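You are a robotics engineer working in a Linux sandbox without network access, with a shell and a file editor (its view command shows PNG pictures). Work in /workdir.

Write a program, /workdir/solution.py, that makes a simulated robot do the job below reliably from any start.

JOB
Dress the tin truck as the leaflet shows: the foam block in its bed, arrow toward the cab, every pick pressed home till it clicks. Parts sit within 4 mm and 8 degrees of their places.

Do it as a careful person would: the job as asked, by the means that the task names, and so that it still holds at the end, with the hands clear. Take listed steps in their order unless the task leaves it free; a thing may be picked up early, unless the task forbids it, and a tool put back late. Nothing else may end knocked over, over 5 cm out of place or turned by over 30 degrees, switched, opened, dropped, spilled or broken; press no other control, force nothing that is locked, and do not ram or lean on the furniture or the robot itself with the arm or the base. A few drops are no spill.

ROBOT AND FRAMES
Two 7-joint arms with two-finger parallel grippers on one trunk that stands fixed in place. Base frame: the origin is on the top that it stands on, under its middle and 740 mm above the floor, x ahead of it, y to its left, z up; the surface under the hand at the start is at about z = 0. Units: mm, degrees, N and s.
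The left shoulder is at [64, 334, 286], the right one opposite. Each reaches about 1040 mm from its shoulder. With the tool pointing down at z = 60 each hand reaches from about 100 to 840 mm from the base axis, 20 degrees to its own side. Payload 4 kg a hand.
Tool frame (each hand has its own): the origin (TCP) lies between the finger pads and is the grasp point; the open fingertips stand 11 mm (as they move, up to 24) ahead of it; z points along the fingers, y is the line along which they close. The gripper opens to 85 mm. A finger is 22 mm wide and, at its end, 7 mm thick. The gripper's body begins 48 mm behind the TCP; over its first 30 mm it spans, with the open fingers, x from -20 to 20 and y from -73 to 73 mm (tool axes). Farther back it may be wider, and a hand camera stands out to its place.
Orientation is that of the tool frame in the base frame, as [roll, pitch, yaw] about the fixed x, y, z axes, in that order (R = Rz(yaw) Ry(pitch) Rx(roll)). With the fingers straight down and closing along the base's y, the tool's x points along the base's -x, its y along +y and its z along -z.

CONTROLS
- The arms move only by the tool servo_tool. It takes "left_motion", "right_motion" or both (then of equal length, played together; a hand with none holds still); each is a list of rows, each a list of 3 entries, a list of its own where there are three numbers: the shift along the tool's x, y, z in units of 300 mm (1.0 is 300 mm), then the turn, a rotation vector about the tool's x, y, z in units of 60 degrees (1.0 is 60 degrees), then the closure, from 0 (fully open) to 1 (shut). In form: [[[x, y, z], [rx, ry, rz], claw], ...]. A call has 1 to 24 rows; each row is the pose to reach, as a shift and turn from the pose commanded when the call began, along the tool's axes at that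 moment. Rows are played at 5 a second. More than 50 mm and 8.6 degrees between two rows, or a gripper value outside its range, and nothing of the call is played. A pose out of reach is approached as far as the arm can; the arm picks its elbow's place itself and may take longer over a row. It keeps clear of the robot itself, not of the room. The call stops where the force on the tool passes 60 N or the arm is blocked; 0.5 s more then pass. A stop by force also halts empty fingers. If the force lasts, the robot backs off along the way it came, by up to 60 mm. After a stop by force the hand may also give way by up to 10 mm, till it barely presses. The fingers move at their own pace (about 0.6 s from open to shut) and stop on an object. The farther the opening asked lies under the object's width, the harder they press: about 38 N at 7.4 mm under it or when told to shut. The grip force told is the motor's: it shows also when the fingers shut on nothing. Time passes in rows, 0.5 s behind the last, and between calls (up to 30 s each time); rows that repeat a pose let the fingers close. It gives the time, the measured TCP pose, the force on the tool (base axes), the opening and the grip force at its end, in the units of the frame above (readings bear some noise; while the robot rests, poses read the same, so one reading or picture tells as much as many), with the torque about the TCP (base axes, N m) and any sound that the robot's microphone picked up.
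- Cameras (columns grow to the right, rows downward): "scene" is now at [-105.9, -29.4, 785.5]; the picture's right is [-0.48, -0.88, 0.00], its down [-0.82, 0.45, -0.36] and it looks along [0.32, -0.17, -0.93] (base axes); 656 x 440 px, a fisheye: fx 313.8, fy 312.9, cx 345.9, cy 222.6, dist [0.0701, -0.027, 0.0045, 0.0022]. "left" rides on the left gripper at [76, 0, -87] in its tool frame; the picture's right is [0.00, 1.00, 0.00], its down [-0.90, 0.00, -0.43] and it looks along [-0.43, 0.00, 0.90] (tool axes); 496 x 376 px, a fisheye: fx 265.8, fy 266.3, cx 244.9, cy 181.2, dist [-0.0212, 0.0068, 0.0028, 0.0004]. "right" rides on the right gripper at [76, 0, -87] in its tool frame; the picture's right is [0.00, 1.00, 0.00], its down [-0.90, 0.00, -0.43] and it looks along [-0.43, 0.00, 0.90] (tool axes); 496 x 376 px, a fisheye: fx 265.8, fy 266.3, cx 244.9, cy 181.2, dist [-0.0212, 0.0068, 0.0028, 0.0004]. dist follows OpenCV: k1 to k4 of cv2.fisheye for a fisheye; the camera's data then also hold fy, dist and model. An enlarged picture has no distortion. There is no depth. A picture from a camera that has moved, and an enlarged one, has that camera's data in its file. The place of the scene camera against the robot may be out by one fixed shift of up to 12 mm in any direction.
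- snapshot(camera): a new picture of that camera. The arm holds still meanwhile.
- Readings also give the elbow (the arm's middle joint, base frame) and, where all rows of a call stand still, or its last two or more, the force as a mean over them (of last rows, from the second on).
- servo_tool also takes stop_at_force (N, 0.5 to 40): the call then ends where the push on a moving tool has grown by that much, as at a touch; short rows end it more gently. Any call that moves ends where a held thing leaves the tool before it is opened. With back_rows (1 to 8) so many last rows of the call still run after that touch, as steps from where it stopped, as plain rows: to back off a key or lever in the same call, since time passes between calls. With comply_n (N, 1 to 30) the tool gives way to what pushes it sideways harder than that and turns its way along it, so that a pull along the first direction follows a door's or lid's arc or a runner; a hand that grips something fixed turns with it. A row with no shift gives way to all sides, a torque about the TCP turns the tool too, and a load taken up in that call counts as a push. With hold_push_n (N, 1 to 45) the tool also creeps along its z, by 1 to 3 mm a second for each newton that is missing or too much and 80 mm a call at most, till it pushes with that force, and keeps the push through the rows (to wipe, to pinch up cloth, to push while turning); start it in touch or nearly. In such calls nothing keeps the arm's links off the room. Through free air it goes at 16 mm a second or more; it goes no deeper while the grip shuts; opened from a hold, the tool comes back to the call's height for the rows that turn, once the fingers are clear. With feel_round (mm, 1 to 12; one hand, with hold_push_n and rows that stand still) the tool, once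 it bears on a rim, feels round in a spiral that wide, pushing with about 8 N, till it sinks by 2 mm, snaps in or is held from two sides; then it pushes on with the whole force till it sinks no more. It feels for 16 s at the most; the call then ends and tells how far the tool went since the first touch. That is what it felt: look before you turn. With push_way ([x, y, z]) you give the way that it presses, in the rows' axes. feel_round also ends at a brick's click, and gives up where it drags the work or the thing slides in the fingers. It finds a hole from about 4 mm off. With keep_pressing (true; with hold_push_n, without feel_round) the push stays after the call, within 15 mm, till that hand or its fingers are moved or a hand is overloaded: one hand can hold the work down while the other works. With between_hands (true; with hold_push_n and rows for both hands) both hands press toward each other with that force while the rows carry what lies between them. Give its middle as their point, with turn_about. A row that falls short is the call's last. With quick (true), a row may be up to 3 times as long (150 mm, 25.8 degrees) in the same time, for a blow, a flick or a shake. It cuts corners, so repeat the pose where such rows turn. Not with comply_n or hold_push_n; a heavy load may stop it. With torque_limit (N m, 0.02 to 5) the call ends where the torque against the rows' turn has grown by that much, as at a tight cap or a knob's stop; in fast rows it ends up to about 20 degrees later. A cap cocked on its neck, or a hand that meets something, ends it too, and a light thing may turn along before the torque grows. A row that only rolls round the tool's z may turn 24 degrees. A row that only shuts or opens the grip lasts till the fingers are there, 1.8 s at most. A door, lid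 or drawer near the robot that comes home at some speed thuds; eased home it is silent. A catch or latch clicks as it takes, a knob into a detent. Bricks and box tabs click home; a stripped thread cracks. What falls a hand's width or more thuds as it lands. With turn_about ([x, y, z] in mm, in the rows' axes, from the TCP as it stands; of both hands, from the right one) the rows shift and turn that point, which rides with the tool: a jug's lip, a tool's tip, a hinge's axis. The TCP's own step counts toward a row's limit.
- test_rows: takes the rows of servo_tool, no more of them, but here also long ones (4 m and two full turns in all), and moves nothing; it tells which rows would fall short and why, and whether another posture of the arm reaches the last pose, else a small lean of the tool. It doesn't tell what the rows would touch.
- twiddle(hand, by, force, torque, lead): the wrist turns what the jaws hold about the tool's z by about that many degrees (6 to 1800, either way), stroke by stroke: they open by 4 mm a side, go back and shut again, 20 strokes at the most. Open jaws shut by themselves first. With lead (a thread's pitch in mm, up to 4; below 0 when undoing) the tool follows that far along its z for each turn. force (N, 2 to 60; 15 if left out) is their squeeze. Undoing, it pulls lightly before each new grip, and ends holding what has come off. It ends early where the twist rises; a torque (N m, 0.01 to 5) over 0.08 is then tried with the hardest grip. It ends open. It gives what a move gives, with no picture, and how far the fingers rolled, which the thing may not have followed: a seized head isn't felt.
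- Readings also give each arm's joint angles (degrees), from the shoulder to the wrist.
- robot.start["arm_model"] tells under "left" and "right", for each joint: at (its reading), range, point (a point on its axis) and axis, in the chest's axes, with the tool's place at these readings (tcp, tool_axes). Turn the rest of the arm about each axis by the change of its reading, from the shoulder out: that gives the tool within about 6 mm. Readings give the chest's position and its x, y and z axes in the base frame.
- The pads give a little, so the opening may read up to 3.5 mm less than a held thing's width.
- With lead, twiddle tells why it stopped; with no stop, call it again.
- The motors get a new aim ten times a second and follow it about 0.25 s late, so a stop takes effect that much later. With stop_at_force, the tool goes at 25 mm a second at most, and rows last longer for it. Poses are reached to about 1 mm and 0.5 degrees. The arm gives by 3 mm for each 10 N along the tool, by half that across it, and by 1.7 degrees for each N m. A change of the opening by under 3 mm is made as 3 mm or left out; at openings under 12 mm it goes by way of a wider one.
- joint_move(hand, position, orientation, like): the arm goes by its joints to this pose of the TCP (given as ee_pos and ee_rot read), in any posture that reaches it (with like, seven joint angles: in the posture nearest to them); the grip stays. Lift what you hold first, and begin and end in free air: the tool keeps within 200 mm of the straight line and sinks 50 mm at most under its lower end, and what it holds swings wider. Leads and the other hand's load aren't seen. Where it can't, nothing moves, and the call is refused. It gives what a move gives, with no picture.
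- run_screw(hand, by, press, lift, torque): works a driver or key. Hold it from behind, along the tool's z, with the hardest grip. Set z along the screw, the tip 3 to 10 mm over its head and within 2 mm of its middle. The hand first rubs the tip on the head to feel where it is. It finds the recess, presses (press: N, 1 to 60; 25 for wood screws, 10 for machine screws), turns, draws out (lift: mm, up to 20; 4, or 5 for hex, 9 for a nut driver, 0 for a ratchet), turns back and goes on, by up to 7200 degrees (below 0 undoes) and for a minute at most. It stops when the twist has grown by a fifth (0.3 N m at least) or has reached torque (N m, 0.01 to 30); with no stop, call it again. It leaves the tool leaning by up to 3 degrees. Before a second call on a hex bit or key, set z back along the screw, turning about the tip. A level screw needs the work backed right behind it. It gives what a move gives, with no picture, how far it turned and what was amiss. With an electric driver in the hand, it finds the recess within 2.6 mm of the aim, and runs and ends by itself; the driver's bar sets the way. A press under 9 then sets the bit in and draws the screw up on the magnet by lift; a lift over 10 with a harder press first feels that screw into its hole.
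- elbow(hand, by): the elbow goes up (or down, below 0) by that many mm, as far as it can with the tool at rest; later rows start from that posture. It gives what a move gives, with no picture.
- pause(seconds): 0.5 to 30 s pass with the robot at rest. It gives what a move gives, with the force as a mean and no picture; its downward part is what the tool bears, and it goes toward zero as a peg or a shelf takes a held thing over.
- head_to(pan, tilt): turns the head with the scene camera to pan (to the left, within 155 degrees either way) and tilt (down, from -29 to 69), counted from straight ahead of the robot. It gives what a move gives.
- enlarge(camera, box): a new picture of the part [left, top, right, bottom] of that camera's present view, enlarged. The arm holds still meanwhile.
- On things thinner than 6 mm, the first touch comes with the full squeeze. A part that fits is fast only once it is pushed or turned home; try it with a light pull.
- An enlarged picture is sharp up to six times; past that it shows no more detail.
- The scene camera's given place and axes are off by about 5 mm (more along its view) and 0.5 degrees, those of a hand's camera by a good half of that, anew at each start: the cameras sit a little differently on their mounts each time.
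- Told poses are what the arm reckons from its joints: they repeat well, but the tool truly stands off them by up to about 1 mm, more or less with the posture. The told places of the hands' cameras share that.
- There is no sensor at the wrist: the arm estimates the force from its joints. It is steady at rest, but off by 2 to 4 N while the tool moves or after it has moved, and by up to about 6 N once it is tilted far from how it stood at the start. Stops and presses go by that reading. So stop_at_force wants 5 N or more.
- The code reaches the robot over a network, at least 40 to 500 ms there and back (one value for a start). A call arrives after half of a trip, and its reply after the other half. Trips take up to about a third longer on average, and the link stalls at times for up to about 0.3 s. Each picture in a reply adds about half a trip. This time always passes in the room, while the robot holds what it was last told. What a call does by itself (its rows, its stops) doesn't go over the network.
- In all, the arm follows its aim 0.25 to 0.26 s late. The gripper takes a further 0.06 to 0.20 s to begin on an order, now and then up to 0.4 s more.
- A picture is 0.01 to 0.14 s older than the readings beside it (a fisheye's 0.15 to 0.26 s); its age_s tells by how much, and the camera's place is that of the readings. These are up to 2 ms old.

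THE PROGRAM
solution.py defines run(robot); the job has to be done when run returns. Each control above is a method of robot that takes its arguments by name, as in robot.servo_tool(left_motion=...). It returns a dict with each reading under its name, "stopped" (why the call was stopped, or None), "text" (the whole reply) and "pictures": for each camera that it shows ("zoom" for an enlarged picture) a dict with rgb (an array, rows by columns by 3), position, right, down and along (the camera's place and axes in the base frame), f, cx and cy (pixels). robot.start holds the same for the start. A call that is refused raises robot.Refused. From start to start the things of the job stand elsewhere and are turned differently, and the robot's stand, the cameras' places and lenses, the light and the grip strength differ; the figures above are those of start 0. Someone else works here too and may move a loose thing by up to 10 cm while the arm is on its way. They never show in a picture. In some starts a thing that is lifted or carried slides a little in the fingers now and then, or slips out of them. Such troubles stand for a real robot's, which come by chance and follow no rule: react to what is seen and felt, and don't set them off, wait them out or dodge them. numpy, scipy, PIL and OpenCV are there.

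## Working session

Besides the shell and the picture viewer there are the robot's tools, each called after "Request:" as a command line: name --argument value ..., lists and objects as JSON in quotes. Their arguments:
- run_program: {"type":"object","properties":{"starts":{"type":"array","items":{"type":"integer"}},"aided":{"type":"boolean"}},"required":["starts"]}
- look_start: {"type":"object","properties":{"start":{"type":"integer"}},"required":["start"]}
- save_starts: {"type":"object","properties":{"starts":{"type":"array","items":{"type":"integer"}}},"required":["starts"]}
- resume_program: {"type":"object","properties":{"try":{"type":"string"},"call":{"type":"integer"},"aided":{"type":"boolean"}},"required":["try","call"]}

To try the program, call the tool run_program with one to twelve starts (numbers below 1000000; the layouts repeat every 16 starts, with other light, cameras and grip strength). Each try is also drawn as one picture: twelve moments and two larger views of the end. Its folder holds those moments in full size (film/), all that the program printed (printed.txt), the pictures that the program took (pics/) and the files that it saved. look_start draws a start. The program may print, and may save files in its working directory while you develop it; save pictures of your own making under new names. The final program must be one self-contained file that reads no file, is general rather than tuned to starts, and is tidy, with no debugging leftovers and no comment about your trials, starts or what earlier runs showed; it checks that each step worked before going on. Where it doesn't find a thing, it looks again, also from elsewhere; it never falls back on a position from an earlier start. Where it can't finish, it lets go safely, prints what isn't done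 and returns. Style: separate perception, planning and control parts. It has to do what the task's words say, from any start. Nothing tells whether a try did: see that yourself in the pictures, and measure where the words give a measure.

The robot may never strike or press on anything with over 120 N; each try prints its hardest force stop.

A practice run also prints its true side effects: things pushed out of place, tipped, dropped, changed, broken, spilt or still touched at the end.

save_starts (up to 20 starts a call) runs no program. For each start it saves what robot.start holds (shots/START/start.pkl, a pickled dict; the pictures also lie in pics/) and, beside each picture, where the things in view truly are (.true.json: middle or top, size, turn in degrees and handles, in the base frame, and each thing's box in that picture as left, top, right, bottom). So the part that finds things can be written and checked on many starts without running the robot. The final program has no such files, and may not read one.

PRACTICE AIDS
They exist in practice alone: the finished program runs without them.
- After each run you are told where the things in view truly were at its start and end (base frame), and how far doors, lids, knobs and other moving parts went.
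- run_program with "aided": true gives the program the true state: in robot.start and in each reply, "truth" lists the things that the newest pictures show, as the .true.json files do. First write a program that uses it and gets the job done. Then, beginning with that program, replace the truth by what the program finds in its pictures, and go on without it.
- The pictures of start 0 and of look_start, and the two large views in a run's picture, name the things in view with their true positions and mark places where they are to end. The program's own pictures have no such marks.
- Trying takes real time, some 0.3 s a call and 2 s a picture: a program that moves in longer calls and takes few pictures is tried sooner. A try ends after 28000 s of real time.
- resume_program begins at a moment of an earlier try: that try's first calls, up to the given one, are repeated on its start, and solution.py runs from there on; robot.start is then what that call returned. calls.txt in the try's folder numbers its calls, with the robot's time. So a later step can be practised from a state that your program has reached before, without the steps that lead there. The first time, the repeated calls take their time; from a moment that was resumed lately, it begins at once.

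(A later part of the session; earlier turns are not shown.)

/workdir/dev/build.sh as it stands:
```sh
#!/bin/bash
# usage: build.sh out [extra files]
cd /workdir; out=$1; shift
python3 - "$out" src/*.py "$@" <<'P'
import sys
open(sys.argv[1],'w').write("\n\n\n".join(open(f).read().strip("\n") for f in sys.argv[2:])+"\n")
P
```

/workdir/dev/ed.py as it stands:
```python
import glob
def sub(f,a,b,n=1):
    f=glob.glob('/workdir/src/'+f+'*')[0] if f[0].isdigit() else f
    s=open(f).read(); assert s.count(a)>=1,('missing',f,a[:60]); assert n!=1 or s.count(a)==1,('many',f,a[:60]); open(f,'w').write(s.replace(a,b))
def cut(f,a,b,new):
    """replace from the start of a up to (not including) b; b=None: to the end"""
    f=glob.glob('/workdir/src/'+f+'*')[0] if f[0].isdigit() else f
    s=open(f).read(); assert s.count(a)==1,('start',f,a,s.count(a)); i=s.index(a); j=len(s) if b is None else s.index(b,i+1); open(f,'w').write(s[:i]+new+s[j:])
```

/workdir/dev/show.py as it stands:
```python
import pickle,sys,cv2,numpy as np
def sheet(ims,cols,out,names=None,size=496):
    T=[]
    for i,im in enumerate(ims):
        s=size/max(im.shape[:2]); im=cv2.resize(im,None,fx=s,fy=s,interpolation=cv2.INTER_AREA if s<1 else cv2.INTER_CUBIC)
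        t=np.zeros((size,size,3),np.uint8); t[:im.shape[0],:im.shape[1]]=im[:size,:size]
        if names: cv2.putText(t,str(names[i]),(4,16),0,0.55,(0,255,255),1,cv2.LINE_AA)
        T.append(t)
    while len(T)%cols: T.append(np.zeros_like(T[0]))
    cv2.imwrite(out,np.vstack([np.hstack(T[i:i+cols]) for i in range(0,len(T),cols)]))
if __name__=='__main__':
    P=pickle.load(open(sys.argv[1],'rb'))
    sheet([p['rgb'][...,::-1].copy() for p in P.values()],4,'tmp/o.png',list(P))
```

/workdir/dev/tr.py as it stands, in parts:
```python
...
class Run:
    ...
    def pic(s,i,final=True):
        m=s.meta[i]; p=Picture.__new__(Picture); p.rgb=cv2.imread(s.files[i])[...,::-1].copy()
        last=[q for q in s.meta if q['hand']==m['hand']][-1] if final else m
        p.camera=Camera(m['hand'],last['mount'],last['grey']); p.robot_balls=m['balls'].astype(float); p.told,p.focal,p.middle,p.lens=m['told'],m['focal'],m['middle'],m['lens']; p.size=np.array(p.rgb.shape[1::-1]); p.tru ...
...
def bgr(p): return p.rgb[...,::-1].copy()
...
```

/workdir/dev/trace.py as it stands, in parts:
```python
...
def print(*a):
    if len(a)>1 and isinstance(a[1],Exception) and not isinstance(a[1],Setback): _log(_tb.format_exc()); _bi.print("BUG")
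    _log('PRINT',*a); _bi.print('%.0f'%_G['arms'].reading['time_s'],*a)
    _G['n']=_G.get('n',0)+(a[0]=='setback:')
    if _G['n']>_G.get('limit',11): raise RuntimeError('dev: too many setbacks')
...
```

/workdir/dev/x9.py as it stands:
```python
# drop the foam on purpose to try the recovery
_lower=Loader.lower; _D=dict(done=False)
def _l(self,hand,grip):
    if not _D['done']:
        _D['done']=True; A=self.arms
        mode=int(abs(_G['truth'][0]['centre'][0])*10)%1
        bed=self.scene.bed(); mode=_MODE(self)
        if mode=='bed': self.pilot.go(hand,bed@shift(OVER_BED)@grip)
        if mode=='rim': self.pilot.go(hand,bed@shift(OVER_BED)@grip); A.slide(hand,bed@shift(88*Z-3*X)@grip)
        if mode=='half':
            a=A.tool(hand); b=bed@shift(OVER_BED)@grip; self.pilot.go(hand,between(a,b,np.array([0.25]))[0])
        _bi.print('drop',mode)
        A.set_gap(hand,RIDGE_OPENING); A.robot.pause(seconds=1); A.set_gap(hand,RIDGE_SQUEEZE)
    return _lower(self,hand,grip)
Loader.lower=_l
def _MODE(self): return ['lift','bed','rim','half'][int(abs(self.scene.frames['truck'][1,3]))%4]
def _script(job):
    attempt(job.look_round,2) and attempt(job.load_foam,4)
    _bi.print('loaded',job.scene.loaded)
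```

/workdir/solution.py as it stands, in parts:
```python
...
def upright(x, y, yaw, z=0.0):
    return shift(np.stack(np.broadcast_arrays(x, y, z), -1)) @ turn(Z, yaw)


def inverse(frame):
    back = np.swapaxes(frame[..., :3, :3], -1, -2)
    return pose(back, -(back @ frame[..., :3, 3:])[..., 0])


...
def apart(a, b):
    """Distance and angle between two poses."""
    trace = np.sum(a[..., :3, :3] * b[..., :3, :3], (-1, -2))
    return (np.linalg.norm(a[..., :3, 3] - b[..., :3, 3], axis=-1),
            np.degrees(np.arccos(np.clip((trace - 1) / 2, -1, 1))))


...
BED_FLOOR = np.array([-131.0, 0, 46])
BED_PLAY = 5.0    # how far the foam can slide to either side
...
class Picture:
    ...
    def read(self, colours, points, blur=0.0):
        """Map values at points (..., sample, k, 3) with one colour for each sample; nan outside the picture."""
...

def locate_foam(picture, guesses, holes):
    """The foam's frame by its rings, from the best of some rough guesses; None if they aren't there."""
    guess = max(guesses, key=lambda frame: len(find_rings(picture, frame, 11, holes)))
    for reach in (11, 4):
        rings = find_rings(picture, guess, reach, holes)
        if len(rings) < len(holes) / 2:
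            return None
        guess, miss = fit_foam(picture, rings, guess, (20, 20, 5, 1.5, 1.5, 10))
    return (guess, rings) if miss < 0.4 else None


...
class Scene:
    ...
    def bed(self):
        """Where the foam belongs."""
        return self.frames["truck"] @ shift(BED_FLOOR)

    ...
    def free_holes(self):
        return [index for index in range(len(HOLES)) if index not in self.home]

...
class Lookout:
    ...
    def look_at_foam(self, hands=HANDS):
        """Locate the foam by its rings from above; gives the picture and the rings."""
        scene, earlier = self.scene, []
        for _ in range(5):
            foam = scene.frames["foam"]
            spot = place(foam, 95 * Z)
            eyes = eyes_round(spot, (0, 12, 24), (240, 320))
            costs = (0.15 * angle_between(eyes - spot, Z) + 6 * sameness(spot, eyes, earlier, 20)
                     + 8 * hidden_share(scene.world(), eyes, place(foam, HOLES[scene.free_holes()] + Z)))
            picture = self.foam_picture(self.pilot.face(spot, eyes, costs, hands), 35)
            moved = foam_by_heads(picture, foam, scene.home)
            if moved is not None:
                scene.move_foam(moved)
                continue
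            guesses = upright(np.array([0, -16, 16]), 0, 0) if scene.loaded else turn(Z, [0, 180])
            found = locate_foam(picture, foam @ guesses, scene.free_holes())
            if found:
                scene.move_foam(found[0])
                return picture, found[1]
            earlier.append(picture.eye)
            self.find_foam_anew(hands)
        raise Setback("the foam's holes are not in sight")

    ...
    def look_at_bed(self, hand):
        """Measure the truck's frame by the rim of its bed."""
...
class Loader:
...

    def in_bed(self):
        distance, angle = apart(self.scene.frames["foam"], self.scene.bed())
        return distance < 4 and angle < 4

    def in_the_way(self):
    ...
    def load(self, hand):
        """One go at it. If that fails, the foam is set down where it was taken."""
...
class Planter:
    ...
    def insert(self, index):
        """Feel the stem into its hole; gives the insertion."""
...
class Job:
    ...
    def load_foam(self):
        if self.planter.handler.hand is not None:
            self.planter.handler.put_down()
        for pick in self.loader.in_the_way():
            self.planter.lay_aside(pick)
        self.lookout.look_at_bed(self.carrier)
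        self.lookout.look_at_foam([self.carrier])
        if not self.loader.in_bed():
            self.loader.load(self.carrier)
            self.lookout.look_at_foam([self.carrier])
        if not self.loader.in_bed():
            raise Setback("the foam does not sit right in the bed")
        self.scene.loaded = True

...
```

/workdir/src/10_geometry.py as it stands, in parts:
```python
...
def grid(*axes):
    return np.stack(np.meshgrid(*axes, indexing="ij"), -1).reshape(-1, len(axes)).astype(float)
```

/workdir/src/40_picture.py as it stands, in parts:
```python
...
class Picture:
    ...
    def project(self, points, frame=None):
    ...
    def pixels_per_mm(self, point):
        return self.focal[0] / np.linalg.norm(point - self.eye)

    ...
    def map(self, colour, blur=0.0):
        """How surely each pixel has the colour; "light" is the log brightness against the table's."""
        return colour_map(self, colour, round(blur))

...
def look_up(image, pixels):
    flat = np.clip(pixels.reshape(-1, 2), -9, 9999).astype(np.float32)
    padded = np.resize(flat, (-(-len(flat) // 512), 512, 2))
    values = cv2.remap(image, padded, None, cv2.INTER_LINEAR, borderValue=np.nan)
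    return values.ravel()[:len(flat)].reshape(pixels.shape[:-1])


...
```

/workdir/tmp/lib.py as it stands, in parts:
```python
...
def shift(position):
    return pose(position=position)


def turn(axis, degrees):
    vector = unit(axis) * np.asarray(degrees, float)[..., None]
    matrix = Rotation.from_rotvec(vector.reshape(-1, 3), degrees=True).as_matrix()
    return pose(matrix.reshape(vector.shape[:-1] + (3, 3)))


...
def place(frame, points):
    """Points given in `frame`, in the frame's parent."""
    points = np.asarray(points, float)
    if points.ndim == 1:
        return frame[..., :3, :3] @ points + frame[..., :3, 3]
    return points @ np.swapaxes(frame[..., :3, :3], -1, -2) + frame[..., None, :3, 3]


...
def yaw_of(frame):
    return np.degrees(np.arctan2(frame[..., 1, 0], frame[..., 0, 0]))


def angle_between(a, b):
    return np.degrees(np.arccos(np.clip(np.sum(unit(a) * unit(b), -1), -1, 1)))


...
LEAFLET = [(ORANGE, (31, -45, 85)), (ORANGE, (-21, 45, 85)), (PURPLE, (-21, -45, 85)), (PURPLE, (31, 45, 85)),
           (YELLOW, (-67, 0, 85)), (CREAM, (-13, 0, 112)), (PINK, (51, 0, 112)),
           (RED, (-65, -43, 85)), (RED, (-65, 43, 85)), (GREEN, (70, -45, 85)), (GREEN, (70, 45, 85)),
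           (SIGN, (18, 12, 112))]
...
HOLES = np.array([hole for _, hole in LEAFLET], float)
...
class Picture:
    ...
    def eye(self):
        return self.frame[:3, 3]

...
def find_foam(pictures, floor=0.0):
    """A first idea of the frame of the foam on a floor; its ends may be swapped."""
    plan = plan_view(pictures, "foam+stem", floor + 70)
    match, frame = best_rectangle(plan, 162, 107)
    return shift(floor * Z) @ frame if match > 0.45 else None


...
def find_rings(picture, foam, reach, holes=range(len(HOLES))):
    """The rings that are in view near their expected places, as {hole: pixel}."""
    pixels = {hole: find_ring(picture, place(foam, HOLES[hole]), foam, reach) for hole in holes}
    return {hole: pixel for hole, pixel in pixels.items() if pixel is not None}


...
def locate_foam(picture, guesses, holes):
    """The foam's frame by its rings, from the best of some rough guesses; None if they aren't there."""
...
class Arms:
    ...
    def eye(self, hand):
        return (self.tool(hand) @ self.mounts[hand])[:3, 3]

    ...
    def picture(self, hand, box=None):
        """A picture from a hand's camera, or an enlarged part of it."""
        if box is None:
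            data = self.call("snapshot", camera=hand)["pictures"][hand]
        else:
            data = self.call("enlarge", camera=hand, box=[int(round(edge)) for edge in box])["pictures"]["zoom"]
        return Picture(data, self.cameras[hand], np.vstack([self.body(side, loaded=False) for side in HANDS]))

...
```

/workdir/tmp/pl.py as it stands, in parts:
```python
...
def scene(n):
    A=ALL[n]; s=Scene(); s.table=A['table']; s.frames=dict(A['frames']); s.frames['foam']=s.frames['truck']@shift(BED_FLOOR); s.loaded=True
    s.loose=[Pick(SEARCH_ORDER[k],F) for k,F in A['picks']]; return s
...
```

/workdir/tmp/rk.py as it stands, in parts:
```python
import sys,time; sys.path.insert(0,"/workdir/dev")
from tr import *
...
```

```bash
cd /workdir; export OMP_NUM_THREADS=1; cat > tmp/a.py <<'EOF'
from tr import *
import time
R=Run(22,'034')
for i in (31,36,41,46):
    p=R.pic(i)
    rough=find_foam([R.pic(k) for k in range(32,36)])
    print(i,rough[:3,3],yaw_of(rough))
    T=np.array([np.eye(4)]+[shift(85*Z)@turn(a,t)@shift(-70*Z) for a in (X,Y) for t in (-20,20)])
    G=(rough@turn(Z,[0,180])[:,None]@T).reshape(-1,4,4)
    t=time.time()
    print([len(find_rings(p,g,11)) for g in G],time.time()-t)
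    f=locate_foam(p,G,range(12))
    if f: print(place(f[0],56*Z),yaw_of(f[0]),angle_between(f[0][:3,2],Z),len(f[1]))
sheet([bgr(R.pic(i)) for i in (31,36,41,46)],4,'tmp/o.png',size=380)
EOF
PYTHONPATH=$PYTHONPATH:dev python tmp/a.py
```

```text
31 [ 495. -445.    0.] 148.0
[0, 0, 0, 0, 0, 0, 0, 0, 0, 0] 1.037541151046753
36 [ 495. -445.    0.] 148.0
[1, 1, 2, 0, 0, 0, 1, 1, 0, 0] 1.3792412281036377
41 [ 495. -445.    0.] 148.0
[0, 0, 0, 0, 0, 0, 1, 0, 1, 0] 1.373023271560669
46 [ 495. -445.    0.] 148.0
[0, 0, 0, 0, 0, 0, 0, 0, 0, 0] 1.3779594898223877
```

View /workdir/tmp/o.png

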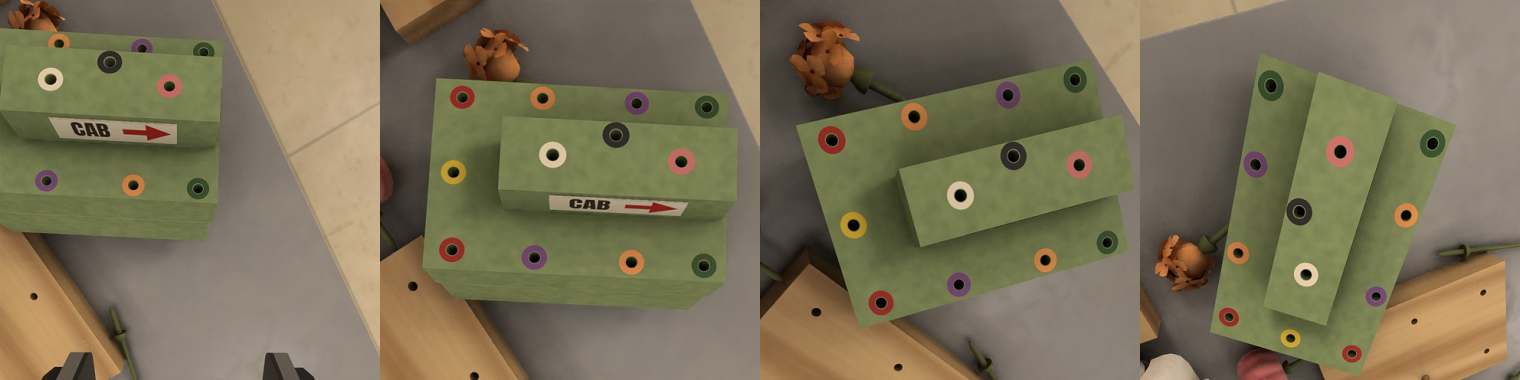

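```bash
cd /workdir; export OMP_NUM_THREADS=1; grep -n "def nudge" -A8 src/10_geometry.py; grep -n "def grid" -A4 src/10_geometry.py; grep -n "def pose" -A10 src/10_geometry.py;  grep -n "def turn" -A6 src/10_geometry.py; grep -n "def map" -A16 src/40_picture.py; cat > tmp/a.py <<'EOF'
from tr import *
import time
def foam_by_colours(picture, rough):
    steps = grid(*[np.linspace(-1, 1, 5)] * 5)
    frames, size = rough @ shift(85*Z+15*Z) @ turn(Z, [0, 180]), 30.0
    for _ in range(4):
        moves = shift(size * steps[:, :3]*(1,1,0.6)) @ turn(X, size * steps[:, 3]) @ turn(Y, size * steps[:, 4])
        frames = (np.reshape(frames,(-1,1,4,4)) @ moves).reshape(-1, 4, 4)
        blur = max(3,size / 4) * picture.pixels_per_mm(frames[0,:3, 3])
        match = sum(np.nan_to_num(look_up(picture.map(kind.colour, blur), picture.project(place(frames, hole - 85*Z)))) for (kind,_), hole in zip(LEAFLET,HOLES))
        frames, size = frames[match.argmax()], size * 0.5
    return frames @ shift(-85*Z)
R=Run(22,'034')
rough=find_foam([R.pic(k) for k in range(32,36)])
for i in (31,36,41,46,51):
    p=R.pic(i)
    t=time.time()
    g=foam_by_colours(p,rough)
    print(place(g,56*Z),yaw_of(g),angle_between(g[:3,2],Z),len(find_rings(p,g,11)),time.time()-t)
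    f=locate_foam(p,[g],range(12))
    if f: print('   ',place(f[0],56*Z),yaw_of(f[0]),angle_between(f[0][:3,2],Z),len(f[1]))
EOF
PYTHONPATH=$PYTHONPATH:dev python tmp/a.py
```

```text
31:def nudge(step):
32-    """The small motion given by a shift and a rotation vector."""
33-    return pose(Rotation.from_rotvec(step[3:6], degrees=True).as_matrix(), step[:3])
34-
35-
36-def upright(x, y, yaw, z=0.0):
37-    return shift(np.stack(np.broadcast_arrays(x, y, z), -1)) @ turn(Z, yaw)
38-
39-
93:def grid(*axes):
94-    return np.stack(np.meshgrid(*axes, indexing="ij"), -1).reshape(-1, len(axes)).astype(float)
14:def pose(rotation=np.eye(3), position=(0, 0, 0)):
15-    rotation, position = np.asarray(rotation, float), np.asarray(position, float)
16-    out = np.zeros(np.broadcast_shapes(rotation.shape[:-2], position.shape[:-1]) + (4, 4))
17-    out[..., :3, :3], out[..., :3, 3], out[..., 3, 3] = rotation, position, 1
18-    return out
19-
20-
21-def shift(position):
22-    return pose(position=position)
23-
24-
25:def turn(axis, degrees):
26-    vector = unit(axis) * np.asarray(degrees, float)[..., None]
27-    matrix = Rotation.from_rotvec(vector.reshape(-1, 3), degrees=True).as_matrix()
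28-    return pose(matrix.reshape(vector.shape[:-1] + (3, 3)))
29-
30-
31-def nudge(step):
110:    def map(self, colour, blur=0.0):
111-        """How surely each pixel has the colour; "light" is the log brightness against the table's."""
112-        return colour_map(self, colour, round(blur))
113-
114-    def read(self, colours, points, blur=0.0):
115-        """Map values at points (..., sample, k, 3) with one colour for each sample; nan outside the picture."""
116-        pixels, values = self.project(points), np.empty(points.shape[:-1], np.float32)
117-        for colour in set(colours):
118-            some = np.asarray(colours) == colour
119-            values[..., some, :] = look_up(self.map(colour, blur), pixels[..., some, :, :])
120-        return values
121-
122-
123-@functools.lru_cache(maxsize=130)
124-def colour_map(picture, colour, blur):
125-    if blur:
126-        values = cv2.GaussianBlur(picture.map(colour), (0, 0), blur)
[ 500.4 -431.9   77.8] -34.94711715467674 18.67218134700401 1 0.2337663173675537
[ 498.1 -432.    57. ] -34.24139518339929 20.228049623149417 5 0.290330171585083
[ 496.7 -439.3   68.1] -38.814778535548044 23.98774626345515 6 0.2971377372741699
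    [ 502.6 -439.9   70.8] -32.90046518558536 20.483024520781903 12
[ 492.4 -439.1   57.1] -34.70217339877207 26.762301506591978 7 0.2801096439361572
    [ 503.1 -439.4   70.7] -32.92232260060994 20.47274872053686 12
[ 504.7 -441.    72.2] -32.0 16.874999999999986 11 0.29137110710144043
    [ 503.9 -441.4   70.5] -33.02083436732329 20.918440817505708 10
```

```bash
cd /workdir; cat > tmp/e.py <<'EOF'
import sys; sys.path.insert(0,'/workdir/dev')
from ed import *
sub('42','''def locate_foam(picture, guesses, holes):''','''def foam_by_colours(picture, rough):
    """The frame near a rough one, at any slant and either way round, that best puts each ring on its colour."""
    steps, top = grid(*[np.linspace(-1, 1, 5)] * 5), 85 * Z
    frames = rough @ shift(top + 15 * Z) @ turn(Z, [0, 180])
    for size in (30, 15, 8, 4):
        moves = shift(size * steps[:, :3] * (1, 1, 0.6)) @ turn(X, size * steps[:, 3]) @ turn(Y, size * steps[:, 4])
        frames = (frames[:, None] @ moves).reshape(-1, 4, 4)
        blur = max(3, size / 4) * picture.pixels_per_mm(frames[0, :3, 3])
        match = sum(np.nan_to_num(look_up(picture.map(kind.colour, blur), picture.project(place(frames, hole - top))))
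                    for kind, hole in LEAFLET)
        frames = frames[[match.argmax()]]
    return frames[0] @ shift(-top)


def locate_foam(picture, guesses, holes):''')
sub('42','''    for reach in (11, 4):
        rings = find_rings(picture, guess, reach, holes)
        if len(rings) < len(holes) / 2:
''','''    for reach, share in ((11, 0.3), (11, 0.5), (4, 0.5)):
        rings = find_rings(picture, guess, reach, holes)
        if len(rings) < share * len(holes):
''')
sub('70','''            guesses = upright(np.array([0, -16, 16]), 0, 0) if scene.loaded else turn(Z, [0, 180])
            found = locate_foam(picture, foam @ guesses, scene.free_holes())
''','''            guesses = (foam @ upright(np.array([0, -16, 16]), 0, 0) if scene.loaded
                       else [*(foam @ turn(Z, [0, 180])), foam_by_colours(picture, foam)])
            found = locate_foam(picture, guesses, scene.free_holes())
''')
sub('72','''    def in_bed(self):
        distance, angle = apart(self.scene.frames["foam"], self.scene.bed())
        return distance < 4 and angle < 4
''','''    def hides_rim(self):
        foam = self.scene.frames["foam"]
        return foam[2, 3] > BED_FLOOR[2] - 8 and apart(foam, self.scene.bed())[0] < 150

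    def in_bed(self):
        """Whether the foam stands on the bed's floor, mid-way and arrow ahead.

        If it is farther aside than the bed allows, the truck has moved with it.
        """
        foam = inverse(self.scene.bed()) @ self.scene.frames["foam"]
        return (abs(foam[2, 3]) < 4 and angle_between(foam[:3, 2], Z) < 4 and foam[0, 0] > 0.9
                and not 3.5 < abs(foam[1, 3]) < BED_PLAY + 2)
''')
sub('80','''        self.lookout.look_at_bed(self.carrier)
        self.lookout.look_at_foam([self.carrier])
        if not self.loader.in_bed():
''','''        self.lookout.look_at_foam([self.carrier])
        if not self.loader.hides_rim():
            self.lookout.look_at_bed(self.carrier)
        if not self.loader.in_bed():
''')
EOF
python tmp/e.py
sed -i "s/^def _MODE.*/def _MODE(self): return ['half','bed','rim','half'][int(abs(self.scene.frames['foam'][1,3])\/\/7)%4]/" dev/x9.py
dev/build.sh solution.py dev/trace.py dev/x9.py; python -c "import ast;ast.parse(open('solution.py').read())"
grep -h "= look_at_foam\|fit_truck" runs/033*/log.txt | head -3; python - <<'EOF'
import pickle,glob,numpy as np
# across / along offsets of the foam in the bed as measured right after loading
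for d in sorted(glob.glob('/workdir/runs/03[0-3]_start*'))[:40]:
    try: S=[s for s in pickle.load(open(d+'/t.pkl','rb'))['states'] if s['at']=='plant'][0]
    except Exception as e: continue
    f=np.linalg.inv(S['frames']['truck'])@S['frames']['foam']; print(d[-12:],f[:3,3].round(1),round(np.degrees(np.arctan2(f[1,0],f[0,0])),1))
EOF
```

```text
  71.3 #41 p20   = look_at_foam () 
 143.3 #59 p26   = fit_truck ([[296.  -92.9   0. ] z[  0   0 100] x[  0 100   0]],0.13) 
 146.8 #61 p27  = look_at_foam () 
/032_start66 [-131.     0.2   48.7] -0.4
/032_start68 [-131.    -1.3   46.4] 0.3
/032_start69 [-131.    -0.6   47.7] -0.3
/032_start70 [-131.     1.    46.7] -0.1
/032_start71 [-131.     0.9   48. ] 0.1
/032_start75 [-1.31e+02  1.00e-01  4.68e+01] -0.3
/032_start76 [-131.     0.6   46.2] -0.3
/032_start89 [-131.     1.3   46.3] -0.4
/033_start77 [-131.     0.7   46.4] 0.4
/033_start79 [-131.     0.6   46.3] -0.1
/033_start81 [-131.     0.    46.7] 0.2
/033_start85 [-131.    -1.2   46.6] -0.3
/033_start87 [-131.     1.7   45.9] -0.1
/033_start88 [-131.     0.4   46.3] 0.0
/033_start90 [-131.     0.8   45.9] -0.5
/033_start94 [-131.     1.    47.8] -0.1
```

```bash
cd /workdir; sed -i 's/return (abs(foam\[2, 3\]) < 4 and angle_between/return (abs(foam[2, 3]) < 6 and angle_between/' src/72_foam.py; dev/build.sh solution.py dev/trace.py dev/x9.py; grep -n "abs(foam\[2, 3\])" solution.py
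```

```text
2357:        return (abs(foam[2, 3]) < 6 and angle_between(foam[:3, 2], Z) < 4 and foam[0, 0] > 0.9
```

Request:
run_program --starts '[18,19,22,24,25,26,27,28]' --aided true

```text
start 18: the program ran to its end; ended at 219 s after 105 calls; force stops 0; side effects: none; picture: runs/035_start18/film.png
truly, at the start (base frame, mm): bare tin truck middle [295.0, -143.0, 124.0], turned 90.0 degrees; floral foam block middle [476.0, -478.0, 56.0], turned -93.0 degrees; orange blossom pick middle [491.0, -356.0, 16.0], turned -69.0 degrees; orange blossom pick middle [498.0, 234.0, 23.0], turned 160.0 degrees; purple blossom pick middle [462.0, -629.0, 23.0], turned 49.0 degrees; purple blossom pick middle [528.0, -230.0, 23.0], turned -63.0 degrees; yellow blossom pick middle [529.0, -92.0, 23.0], turned 59.0 degrees; short red leaf pick middle [314.0, -408.0, 6.0], turned 97.0 degrees; short red leaf pick middle [307.0, 195.0, 6.0], turned 117.0 degrees; tall green leaf pick middle [243.0, -659.0, 6.0], turned -103.0 degrees; tall green leaf pick middle [249.0, -429.0, 6.0], turned 91.0 degrees; pink pumpkin pick middle [161.0, -493.0, 27.0], turned 77.0 degrees; cream pumpkin pick middle [544.0, 35.0, 26.0], turned -180.0 degrees; black sign pick middle [255.0, -549.0, 69.0], turned 88.0 degrees; bare truck rear wheels middle [295.0, -285.0, 40.0], turned to 0.0 degrees (shut 0.0, open 360.0); bare truck front wheels middle [295.0, -10.0, 40.0], turned to 0.0 degrees (shut 0.0, open 360.0)
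truly, at the end (base frame, mm): bare tin truck middle [295.0, -143.0, 124.0], turned 90.0 degrees; floral foam block middle [295.0, -272.0, 102.0], turned 89.0 degrees; orange blossom pick middle [491.0, -356.0, 16.0], turned -69.0 degrees; orange blossom pick middle [498.0, 234.0, 23.0], turned 160.0 degrees; purple blossom pick middle [462.0, -629.0, 23.0], turned 49.0 degrees; purple blossom pick middle [528.0, -230.0, 23.0], turned -63.0 degrees; yellow blossom pick middle [529.0, -92.0, 23.0], turned 59.0 degrees; short red leaf pick middle [314.0, -408.0, 6.0], turned 97.0 degrees; short red leaf pick middle [307.0, 195.0, 6.0], turned 117.0 degrees; tall green leaf pick middle [243.0, -659.0, 6.0], turned -103.0 degrees; tall green leaf pick middle [249.0, -429.0, 6.0], turned 91.0 degrees; pink pumpkin pick middle [161.0, -493.0, 27.0], turned 77.0 degrees; cream pumpkin pick middle [544.0, 35.0, 26.0], turned -180.0 degrees; black sign pick middle [255.0, -549.0, 69.0], turned 88.0 degrees; bare truck rear wheels middle [295.0, -285.0, 40.0], turned to -0.5 degrees (shut 0.0, open 360.0); bare truck front wheels middle [295.0, -10.0, 40.0], turned to -0.5 degrees (shut 0.0, open 360.0)
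truly, parts that move: bare truck rear wheels turns from 0 (shut) to 360 (open) degrees: 0 at the start, -0.5 to 0 on the way, -0.5 at the end; bare truck front wheels turns from 0 (shut) to 360 (open) degrees: 0 at the start, -0.5 to 0 on the way, -0.5 at the end
BUG
149 setback: 'foam'
loaded True
home 0 t 218 cpu 69 mem 361 pics 39

start 19: the program ran to its end; ended at 276 s after 117 calls; force stops 0; side effects: none; picture: runs/035_start19/film.png
truly, at the start (base frame, mm): bare tin truck middle [245.0, -143.0, 124.0], turned 90.0 degrees; floral foam block middle [454.0, -539.0, 56.0], turned -112.0 degrees; orange blossom pick middle [408.0, -316.0, 34.0], turned 11.0 degrees; orange blossom pick middle [481.0, 26.0, 23.0], turned -99.0 degrees; purple blossom pick middle [119.0, -694.0, 23.0], turned 133.0 degrees; purple blossom pick middle [226.0, 145.0, 23.0], turned -23.0 degrees; yellow blossom pick middle [471.0, -262.0, 32.0], turned -130.0 degrees; short red leaf pick middle [120.0, -568.0, 6.0], turned -44.0 degrees; short red leaf pick middle [500.0, -129.0, 6.0], turned -18.0 degrees; tall green leaf pick middle [385.0, -387.0, 6.0], turned -127.0 degrees; tall green leaf pick middle [281.0, -380.0, 6.0], turned -149.0 degrees; pink pumpkin pick middle [122.0, -485.0, 27.0], turned 137.0 degrees; cream pumpkin pick middle [501.0, -320.0, 26.0], turned -133.0 degrees; black sign pick middle [197.0, -550.0, 69.0], turned 90.0 degrees; square pick rack middle [235.0, -550.0, 17.0], turned 90.0 degrees; long pick rack middle [410.0, -100.0, 17.0], turned 90.0 degrees
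truly, at the end (base frame, mm): bare tin truck middle [245.0, -142.0, 124.0], turned 90.0 degrees; floral foam block middle [245.0, -273.0, 102.0], turned 90.0 degrees; orange blossom pick middle [408.0, -316.0, 34.0], turned 11.0 degrees; orange blossom pick middle [481.0, 26.0, 23.0], turned -99.0 degrees; purple blossom pick middle [119.0, -694.0, 23.0], turned 133.0 degrees; purple blossom pick middle [226.0, 145.0, 23.0], turned -23.0 degrees; yellow blossom pick middle [471.0, -262.0, 32.0], turned -130.0 degrees; short red leaf pick middle [120.0, -568.0, 6.0], turned -44.0 degrees; short red leaf pick middle [500.0, -129.0, 6.0], turned -18.0 degrees; tall green leaf pick middle [385.0, -387.0, 6.0], turned -127.0 degrees; tall green leaf pick middle [281.0, -380.0, 6.0], turned -149.0 degrees; pink pumpkin pick middle [122.0, -485.0, 27.0], turned 137.0 degrees; cream pumpkin pick middle [501.0, -320.0, 26.0], turned -133.0 degrees; black sign pick middle [197.0, -550.0, 69.0], turned 90.0 degrees; bare truck rear wheels middle [245.0, -285.0, 40.0], turned to 0.5 degrees (shut 0.0, open 360.0); bare truck front wheels middle [245.0, -10.0, 40.0], turned to 0.5 degrees (shut 0.0, open 360.0)
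truly, parts that move: bare truck front wheels turns from 0 (shut) to 360 (open) degrees: -0 at the start, -0 to 0.5 on the way, 0.5 at the end; bare truck rear wheels turns from 0 (shut) to 360 (open) degrees: -0 at the start, -0 to 0.5 on the way, 0.5 at the end
BUG
226 setback: 'foam'
loaded True
home 0 t 275 cpu 96 mem 386 pics 44

start 22: the program ran to its end; ended at 209 s after 92 calls; force stops 0; side effects: none; picture: runs/035_start22/film.png
truly, at the start (base frame, mm): bare tin truck middle [345.0, -102.0, 124.0], turned 91.0 degrees; floral foam block middle [529.0, -515.0, 56.0], turned -67.0 degrees; orange blossom pick middle [509.0, -359.0, 23.0], turned -70.0 degrees; orange blossom pick middle [584.0, -104.0, 23.0], turned 88.0 degrees; purple blossom pick middle [221.0, -550.0, 23.0], turned 179.0 degrees; purple blossom pick middle [586.0, -248.0, 23.0], turned 56.0 degrees; yellow blossom pick middle [492.0, -202.0, 41.0], turned 89.0 degrees; short red leaf pick middle [239.0, -676.0, 6.0], turned 34.0 degrees; short red leaf pick middle [520.0, 241.0, 6.0], turned -39.0 degrees; tall green leaf pick middle [404.0, -643.0, 6.0], turned -14.0 degrees; tall green leaf pick middle [245.0, -423.0, 6.0], turned -48.0 degrees; pink pumpkin pick middle [380.0, -366.0, 27.0], turned -171.0 degrees; cream pumpkin pick middle [607.0, 1.0, 26.0], turned 132.0 degrees; black sign pick middle [308.0, -511.0, 69.0], turned 91.0 degrees; truck leaflet middle [38.0, -626.0, 133.0], turned 90.0 degrees; bare truck front wheels middle [342.0, 30.0, 40.0], turned to -0.0 degrees (shut 0.0, open 360.0)
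truly, at the end (base frame, mm): bare tin truck middle [345.0, -102.0, 124.0], turned 91.0 degrees; floral foam block middle [349.0, -234.0, 102.0], turned 91.0 degrees; orange blossom pick middle [509.0, -359.0, 23.0], turned -70.0 degrees; orange blossom pick middle [584.0, -104.0, 23.0], turned 88.0 degrees; purple blossom pick middle [221.0, -550.0, 23.0], turned 179.0 degrees; purple blossom pick middle [586.0, -248.0, 23.0], turned 56.0 degrees; yellow blossom pick middle [492.0, -202.0, 41.0], turned 89.0 degrees; short red leaf pick middle [239.0, -676.0, 6.0], turned 34.0 degrees; short red leaf pick middle [520.0, 241.0, 6.0], turned -39.0 degrees; tall green leaf pick middle [404.0, -643.0, 6.0], turned -14.0 degrees; tall green leaf pick middle [245.0, -423.0, 6.0], turned -48.0 degrees; pink pumpkin pick middle [380.0, -366.0, 27.0], turned -171.0 degrees; cream pumpkin pick middle [607.0, 1.0, 26.0], turned 132.0 degrees; black sign pick middle [308.0, -511.0, 69.0], turned 91.0 degrees; bare truck rear wheels middle [349.0, -244.0, 40.0], turned to 0.2 degrees (shut 0.0, open 360.0); bare truck front wheels middle [342.0, 31.0, 40.0], turned to 0.2 degrees (shut 0.0, open 360.0)
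truly, parts that move: bare truck front wheels turns from 0 (shut) to 360 (open) degrees: -0 at the start, -0 to 0.2 on the way, 0.2 at the end; bare truck rear wheels turns from 0 (shut) to 360 (open) degrees: -0 at the start, -0 to 0.2 on the way, 0.2 at the end
BUG
154 setback: 'foam'
loaded True
home 0 t 208 cpu 66 mem 359 pics 35

start 24: the program ran to its end; ended at 204 s after 100 calls; force stops 0; side effects: none; picture: runs/035_start24/film.png
truly, at the start (base frame, mm): bare tin truck middle [245.0, -143.0, 124.0], turned 90.0 degrees; floral foam block middle [440.0, -533.0, 56.0], turned 73.0 degrees; orange blossom pick middle [493.0, -333.0, 23.0], turned 95.0 degrees; orange blossom pick middle [251.0, 144.0, 23.0], turned 9.0 degrees; purple blossom pick middle [421.0, -356.0, 23.0], turned 25.0 degrees; purple blossom pick middle [504.0, -142.0, 23.0], turned -61.0 degrees; yellow blossom pick middle [507.0, -239.0, 23.0], turned -154.0 degrees; short red leaf pick middle [206.0, -398.0, 6.0], turned 58.0 degrees; short red leaf pick middle [375.0, -60.0, 32.0], turned -146.0 degrees; tall green leaf pick middle [162.0, -733.0, 6.0], turned -147.0 degrees; tall green leaf pick middle [320.0, -705.0, 6.0], turned 83.0 degrees; pink pumpkin pick middle [103.0, -534.0, 27.0], turned -136.0 degrees; cream pumpkin pick middle [410.0, -138.0, 49.0], turned 90.0 degrees; black sign pick middle [211.0, -541.0, 69.0], turned 82.0 degrees; long pick rack middle [410.0, -100.0, 17.0], turned 90.0 degrees; square pick rack middle [248.0, -546.0, 17.0], turned 82.0 degrees
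truly, at the end (base frame, mm): bare tin truck middle [245.0, -142.0, 124.0], turned 90.0 degrees; floral foam block middle [244.0, -273.0, 102.0], turned 90.0 degrees; orange blossom pick middle [493.0, -333.0, 23.0], turned 95.0 degrees; orange blossom pick middle [251.0, 144.0, 23.0], turned 9.0 degrees; purple blossom pick middle [421.0, -356.0, 23.0], turned 25.0 degrees; purple blossom pick middle [504.0, -142.0, 23.0], turned -61.0 degrees; yellow blossom pick middle [507.0, -239.0, 23.0], turned -154.0 degrees; short red leaf pick middle [206.0, -398.0, 6.0], turned 58.0 degrees; short red leaf pick middle [375.0, -60.0, 32.0], turned -146.0 degrees; tall green leaf pick middle [162.0, -733.0, 6.0], turned -147.0 degrees; tall green leaf pick middle [320.0, -705.0, 6.0], turned 83.0 degrees; pink pumpkin pick middle [103.0, -534.0, 27.0], turned -136.0 degrees; cream pumpkin pick middle [410.0, -138.0, 49.0], turned 90.0 degrees; black sign pick middle [211.0, -541.0, 69.0], turned 82.0 degrees; bare truck rear wheels middle [245.0, -285.0, 40.0], turned to 0.4 degrees (shut 0.0, open 360.0); bare truck front wheels middle [245.0, -10.0, 40.0], turned to 0.4 degrees (shut 0.0, open 360.0)
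truly, parts that move: bare truck rear wheels turns from 0 (shut) to 360 (open) degrees: -0 at the start, -0.1 to 0.4 on the way, 0.4 at the end; bare truck front wheels turns from 0 (shut) to 360 (open) degrees: -0 at the start, -0 to 0.4 on the way, 0.4 at the end
BUG
153 setback: 'foam'
loaded True
home 0 t 204 cpu 68 mem 356 pics 39

start 25: the program ran to its end; ended at 331 s after 143 calls; force stops 0; side effects: none; picture: runs/035_start25/film.png
truly, at the start (base frame, mm): bare tin truck middle [345.0, -143.0, 124.0], turned 90.0 degrees; floral foam block middle [536.0, -540.0, 56.0], turned 160.0 degrees; orange blossom pick middle [585.0, -76.0, 23.0], turned 169.0 degrees; orange blossom pick middle [578.0, 129.0, 23.0], turned -118.0 degrees; purple blossom pick middle [244.0, -589.0, 23.0], turned -96.0 degrees; purple blossom pick middle [435.0, 203.0, 23.0], turned 116.0 degrees; yellow blossom pick middle [530.0, -398.0, 23.0], turned 107.0 degrees; short red leaf pick middle [476.0, -746.0, 6.0], turned -97.0 degrees; short red leaf pick middle [585.0, 27.0, 6.0], turned -159.0 degrees; tall green leaf pick middle [252.0, -163.0, 6.0], turned -35.0 degrees; tall green leaf pick middle [366.0, -373.0, 89.0], turned 16.0 degrees; pink pumpkin pick middle [295.0, -690.0, 27.0], turned 137.0 degrees; cream pumpkin pick middle [597.0, -167.0, 26.0], turned -51.0 degrees; black sign pick middle [313.0, -504.0, 69.0], turned 92.0 degrees; bare truck front wheels middle [345.0, -10.0, 40.0], turned to 0.0 degrees (shut 0.0, open 360.0); bare truck rear wheels middle [345.0, -285.0, 40.0], turned to 0.0 degrees (shut 0.0, open 360.0)
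truly, at the end (base frame, mm): bare tin truck middle [345.0, -143.0, 124.0], turned 90.0 degrees; floral foam block middle [344.0, -275.0, 102.0], turned 90.0 degrees; orange blossom pick middle [585.0, -76.0, 23.0], turned 169.0 degrees; orange blossom pick middle [578.0, 129.0, 23.0], turned -118.0 degrees; purple blossom pick middle [244.0, -589.0, 23.0], turned -96.0 degrees; purple blossom pick middle [435.0, 203.0, 23.0], turned 116.0 degrees; yellow blossom pick middle [530.0, -398.0, 23.0], turned 107.0 degrees; short red leaf pick middle [476.0, -746.0, 6.0], turned -97.0 degrees; short red leaf pick middle [585.0, 27.0, 6.0], turned -159.0 degrees; tall green leaf pick middle [252.0, -163.0, 6.0], turned -35.0 degrees; tall green leaf pick middle [119.0, -107.0, 6.0], turned -112.0 degrees; pink pumpkin pick middle [295.0, -690.0, 27.0], turned 137.0 degrees; cream pumpkin pick middle [597.0, -167.0, 26.0], turned -51.0 degrees; black sign pick middle [313.0, -504.0, 69.0], turned 92.0 degrees; bare truck rear wheels middle [345.0, -285.0, 40.0], turned to -0.2 degrees (shut 0.0, open 360.0); bare truck front wheels middle [345.0, -10.0, 40.0], turned to -0.2 degrees (shut 0.0, open 360.0)
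truly, parts that move: bare truck front wheels turns from 0 (shut) to 360 (open) degrees: 0 at the start, -0.2 to 1.1 on the way, -0.2 at the end; bare truck rear wheels turns from 0 (shut) to 360 (open) degrees: 0 at the start, -0.4 to 1.1 on the way, -0.2 at the end
236 setback: the foam is not where it was seen
BUG
280 setback: 'foam'
loaded True
home 0 t 330 cpu 80 mem 398 pics 50

start 26: the program ran to its end; ended at 198 s after 105 calls; force stops 0; side effects: none; picture: runs/035_start26/film.png
truly, at the start (base frame, mm): bare tin truck middle [345.0, -143.0, 124.0], turned 90.0 degrees; floral foam block middle [536.0, -519.0, 56.0], turned 103.0 degrees; orange blossom pick middle [622.0, -203.0, 23.0], turned -87.0 degrees; orange blossom pick middle [487.0, 202.0, 23.0], turned 99.0 degrees; purple blossom pick middle [189.0, -396.0, 23.0], turned -146.0 degrees; purple blossom pick middle [564.0, -165.0, 23.0], turned 87.0 degrees; yellow blossom pick middle [550.0, -366.0, 23.0], turned -35.0 degrees; short red leaf pick middle [198.0, -716.0, 6.0], turned 143.0 degrees; short red leaf pick middle [447.0, -94.0, 53.0], turned 36.0 degrees; tall green leaf pick middle [364.0, -745.0, 6.0], turned 50.0 degrees; tall green leaf pick middle [442.0, -693.0, 6.0], turned 115.0 degrees; pink pumpkin pick middle [357.0, -413.0, 33.0], turned 85.0 degrees; cream pumpkin pick middle [574.0, -28.0, 27.0], turned -39.0 degrees; black sign pick middle [297.0, -550.0, 69.0], turned 90.0 degrees; square pick rack middle [335.0, -550.0, 17.0], turned 90.0 degrees; long pick rack middle [510.0, -100.0, 17.0], turned 90.0 degrees
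truly, at the end (base frame, mm): bare tin truck middle [345.0, -142.0, 124.0], turned 90.0 degrees; floral foam block middle [344.0, -273.0, 102.0], turned 90.0 degrees; orange blossom pick middle [622.0, -203.0, 23.0], turned -87.0 degrees; orange blossom pick middle [487.0, 202.0, 23.0], turned 99.0 degrees; purple blossom pick middle [189.0, -396.0, 23.0], turned -146.0 degrees; purple blossom pick middle [564.0, -165.0, 23.0], turned 87.0 degrees; yellow blossom pick middle [550.0, -366.0, 23.0], turned -35.0 degrees; short red leaf pick middle [198.0, -716.0, 6.0], turned 143.0 degrees; short red leaf pick middle [447.0, -95.0, 53.0], turned 38.0 degrees; tall green leaf pick middle [364.0, -745.0, 6.0], turned 50.0 degrees; tall green leaf pick middle [442.0, -693.0, 6.0], turned 115.0 degrees; pink pumpkin pick middle [357.0, -413.0, 33.0], turned 85.0 degrees; cream pumpkin pick middle [574.0, -28.0, 27.0], turned -39.0 degrees; black sign pick middle [297.0, -550.0, 69.0], turned 90.0 degrees; bare truck rear wheels middle [345.0, -284.0, 40.0], turned to 1.4 degrees (shut 0.0, open 360.0); bare truck front wheels middle [345.0, -9.0, 40.0], turned to 1.4 degrees (shut 0.0, open 360.0)
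truly, parts that move: bare truck rear wheels turns from 0 (shut) to 360 (open) degrees: 0 at the start, 0 to 1.4 on the way, 1.4 at the end; bare truck front wheels turns from 0 (shut) to 360 (open) degrees: 0 at the start, 0 to 1.4 on the way, 1.4 at the end
BUG
148 setback: 'foam'
loaded True
home 0 t 198 cpu 69 mem 359 pics 41

start 27: the program ran to its end; ended at 218 s after 94 calls; force stops 0; side effects: none; picture: runs/035_start27/film.png
truly, at the start (base frame, mm): bare tin truck middle [295.0, -93.0, 124.0], turned 90.0 degrees; floral foam block middle [488.0, -568.0, 56.0], turned -95.0 degrees; orange blossom pick middle [558.0, -71.0, 23.0], turned 149.0 degrees; orange blossom pick middle [446.0, 276.0, 23.0], turned -162.0 degrees; purple blossom pick middle [549.0, -317.0, 23.0], turned 64.0 degrees; purple blossom pick middle [558.0, -175.0, 23.0], turned 166.0 degrees; yellow blossom pick middle [494.0, -25.0, 41.0], turned 82.0 degrees; short red leaf pick middle [381.0, -585.0, 6.0], turned 173.0 degrees; short red leaf pick middle [387.0, 254.0, 6.0], turned 83.0 degrees; tall green leaf pick middle [413.0, -344.0, 6.0], turned -39.0 degrees; tall green leaf pick middle [237.0, -647.0, 6.0], turned 71.0 degrees; pink pumpkin pick middle [158.0, -399.0, 23.0], turned -15.0 degrees; cream pumpkin pick middle [529.0, 81.0, 26.0], turned -150.0 degrees; black sign pick middle [211.0, -456.0, 69.0], turned 92.0 degrees; bare truck rear wheels middle [295.0, -235.0, 40.0], turned to -0.0 degrees (shut 0.0, open 360.0); bare truck front wheels middle [295.0, 40.0, 40.0], turned to -0.0 degrees (shut 0.0, open 360.0)
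truly, at the end (base frame, mm): bare tin truck middle [295.0, -93.0, 124.0], turned 90.0 degrees; floral foam block middle [294.0, -224.0, 102.0], turned 90.0 degrees; orange blossom pick middle [558.0, -71.0, 23.0], turned 149.0 degrees; orange blossom pick middle [446.0, 276.0, 23.0], turned -162.0 degrees; purple blossom pick middle [549.0, -317.0, 23.0], turned 64.0 degrees; purple blossom pick middle [558.0, -175.0, 23.0], turned 166.0 degrees; yellow blossom pick middle [494.0, -25.0, 41.0], turned 82.0 degrees; short red leaf pick middle [381.0, -585.0, 6.0], turned 173.0 degrees; short red leaf pick middle [387.0, 254.0, 6.0], turned 83.0 degrees; tall green leaf pick middle [413.0, -344.0, 6.0], turned -39.0 degrees; tall green leaf pick middle [237.0, -647.0, 6.0], turned 71.0 degrees; pink pumpkin pick middle [158.0, -399.0, 23.0], turned -15.0 degrees; cream pumpkin pick middle [529.0, 81.0, 26.0], turned -150.0 degrees; black sign pick middle [211.0, -456.0, 69.0], turned 92.0 degrees; bare truck rear wheels middle [295.0, -236.0, 40.0], turned to -0.6 degrees (shut 0.0, open 360.0); bare truck front wheels middle [295.0, 39.0, 40.0], turned to -0.6 degrees (shut 0.0, open 360.0)
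truly, parts that move: bare truck rear wheels turns from 0 (shut) to 360 (open) degrees: -0 at the start, -0.6 to -0 on the way, -0.6 at the end; bare truck front wheels turns from 0 (shut) to 360 (open) degrees: -0 at the start, -0.6 to -0 on the way, -0.6 at the end
BUG
156 setback: 'foam'
loaded True
home 0 t 218 cpu 67 mem 327 pics 35

start 28: the program ran to its end; ended at 178 s after 89 calls; force stops 0; side effects: none; picture: runs/035_start28/film.png
truly, at the start (base frame, mm): bare tin truck middle [245.0, -142.0, 124.0], turned 90.0 degrees; floral foam block middle [374.0, -508.0, 56.0], turned 94.0 degrees; orange blossom pick middle [363.0, -405.0, 32.0], turned 175.0 degrees; orange blossom pick middle [511.0, -174.0, 23.0], turned -179.0 degrees; purple blossom pick middle [338.0, -649.0, 23.0], turned -147.0 degrees; purple blossom pick middle [402.0, 161.0, 23.0], turned 90.0 degrees; yellow blossom pick middle [483.0, -363.0, 23.0], turned 97.0 degrees; short red leaf pick middle [115.0, -539.0, 6.0], turned 173.0 degrees; short red leaf pick middle [411.0, 231.0, 6.0], turned 84.0 degrees; tall green leaf pick middle [194.0, -707.0, 6.0], turned 40.0 degrees; tall green leaf pick middle [377.0, -384.0, 6.0], turned -101.0 degrees; pink pumpkin pick middle [189.0, -443.0, 51.0], turned 102.0 degrees; cream pumpkin pick middle [526.0, -78.0, 31.0], turned 18.0 degrees; black sign pick middle [197.0, -550.0, 69.0], turned 90.0 degrees; long pick rack middle [410.0, -100.0, 17.0], turned 90.0 degrees; truck leaflet middle [-54.0, -640.0, 133.0], turned 90.0 degrees
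truly, at the end (base frame, mm): bare tin truck middle [245.0, -143.0, 124.0], turned 90.0 degrees; floral foam block middle [245.0, -273.0, 102.0], turned 90.0 degrees; orange blossom pick middle [363.0, -405.0, 32.0], turned 175.0 degrees; orange blossom pick middle [511.0, -174.0, 23.0], turned -179.0 degrees; purple blossom pick middle [338.0, -649.0, 23.0], turned -147.0 degrees; purple blossom pick middle [402.0, 161.0, 23.0], turned 90.0 degrees; yellow blossom pick middle [483.0, -363.0, 23.0], turned 97.0 degrees; short red leaf pick middle [115.0, -539.0, 6.0], turned 173.0 degrees; short red leaf pick middle [411.0, 231.0, 6.0], turned 84.0 degrees; tall green leaf pick middle [194.0, -707.0, 6.0], turned 40.0 degrees; tall green leaf pick middle [377.0, -384.0, 6.0], turned -101.0 degrees; pink pumpkin pick middle [189.0, -443.0, 51.0], turned 102.0 degrees; cream pumpkin pick middle [526.0, -78.0, 31.0], turned 18.0 degrees; black sign pick middle [197.0, -550.0, 69.0], turned 90.0 degrees; bare truck rear wheels middle [245.0, -286.0, 40.0], turned to -1.1 degrees (shut 0.0, open 360.0); bare truck front wheels middle [245.0, -11.0, 40.0], turned to -1.1 degrees (shut 0.0, open 360.0)
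truly, parts that move: bare truck front wheels turns from 0 (shut) to 360 (open) degrees: -0 at the start, -1.1 to -0 on the way, -1.1 at the end; bare truck rear wheels turns from 0 (shut) to 360 (open) degrees: -0 at the start, -1.1 to -0 on the way, -1.1 at the end
BUG
140 setback: 'foam'
loaded True
home 0 t 178 cpu 75 mem 359 pics 36
```

```bash
cd /workdir; grep -n "" runs/035_start25/log.txt | sed -n '/load_foam/,$p' | cut -c1-170 | grep -v "^[0-9]*:  File\|Traceback" | tail -48 | head -32; sed -i "s/^def _MODE.*/def _MODE(self): return ['half','bed','rim','half'][int(abs(_G['job'].scene.loose[0].middle[1])\/\/7)%4]/" dev/x9.py
dev/build.sh solution.py dev/trace.py dev/x9.py; python - <<'EOF'
import pickle
t=pickle.load(open('/workdir/runs/035_start25/t.pkl','rb'))
last=None
for i,p in enumerate(t['pics']):
    f=[(x['centre'],x['yaw']) for x in p['truth'] if 'foam' in x['name']]
    if f!=last: print(i,p['call'],f); last=f
EOF
```

```text
58: 247.9 #104 p40  = look_at_foam () 
59: 247.9 #104 p40  look_at_bed right
60: 260.0 #109 p42   = fit_truck ([[ 346.4 -144.5    0. ] z[  0   0 100] x[  0 100   0]],0.12) 
61: 260.0 #109 p42  take right
62: 269.3 #112 p43   = foam_in_view [[ 542.4 -614.5   -0.2] z[  0   1 100] x[-95  32   0]] 
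63: 273.3 #114 p43     . r [ 541.9 -613.4  112.3] F [-2.8 -0.5  0.1] gap 62.3 0.0  
64: 275.5 #115 p43     . r [ 542.4 -613.7  113.9] F [-3.7 -0.8  4.1] gap 24.8 10.3  
65: 277.2 #116 p43  = take [[  0.7  -0.  112.5] z[   0    0 -100] x[-100    0    0]] 
66: 278.8 #117 p43    . r [ 542.7 -613.6  162.5] F [-1.4  0.1 -0.2] gap 62.8 0.0  
67: 280.1 #118 p43 !! load_foam 'foam'
70:    step()
71:    ~~~~^^
73:    _ST.append(dict(_state(_G['job']),at=name)); _save(); return f(*a,**k)
74:                                                                 ~^^^^^^^^
76:    try: r=f(*a,**k)
77:           ~^^^^^^^^
79:    self.loader.load(self.carrier)
80:    ~~~~~~~~~~~~~~~~^^^^^^^^^^^^^^
82:    self.lower(hand, grip)
83:    ~~~~~~~~~~^^^^^^^^^^^^
85:    bed=self.scene.bed(); mode=_MODE(self)
86:                               ~~~~~^^^^^^
88:    def _MODE(self): return ['half','bed','rim','half'][int(abs(self.scene.frames['foam'][1,3])//7)%4]
89:                                                                ~~~~~~~~~~~~~~~~~^^^^^^^^
90:KeyError: 'foam'
91:
92: 280.1 #118 p43 PRINT setback: 'foam'
93: 280.1 #118 p43 load_foam
94: 280.1 #118 p43  look_at_foam (right)
95: 281.9 #120 p44  = look_at_foam () 
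96: 281.9 #120 p44  look_at_bed right
97: 290.8 #124 p46   = fit_truck ([[ 345.  -144.3    0. ] z[  0   0 100] x[  0 100   0]],0.12) 
0 4 [([536.0, -540.0, 56.0], 160.0)]
34 94 [([542.0, -612.0, 56.0], 162.0)]
48 135 [([344.0, -299.0, 206.0], 91.0)]
49 143 [([344.0, -275.0, 102.0], 90.0)]
```

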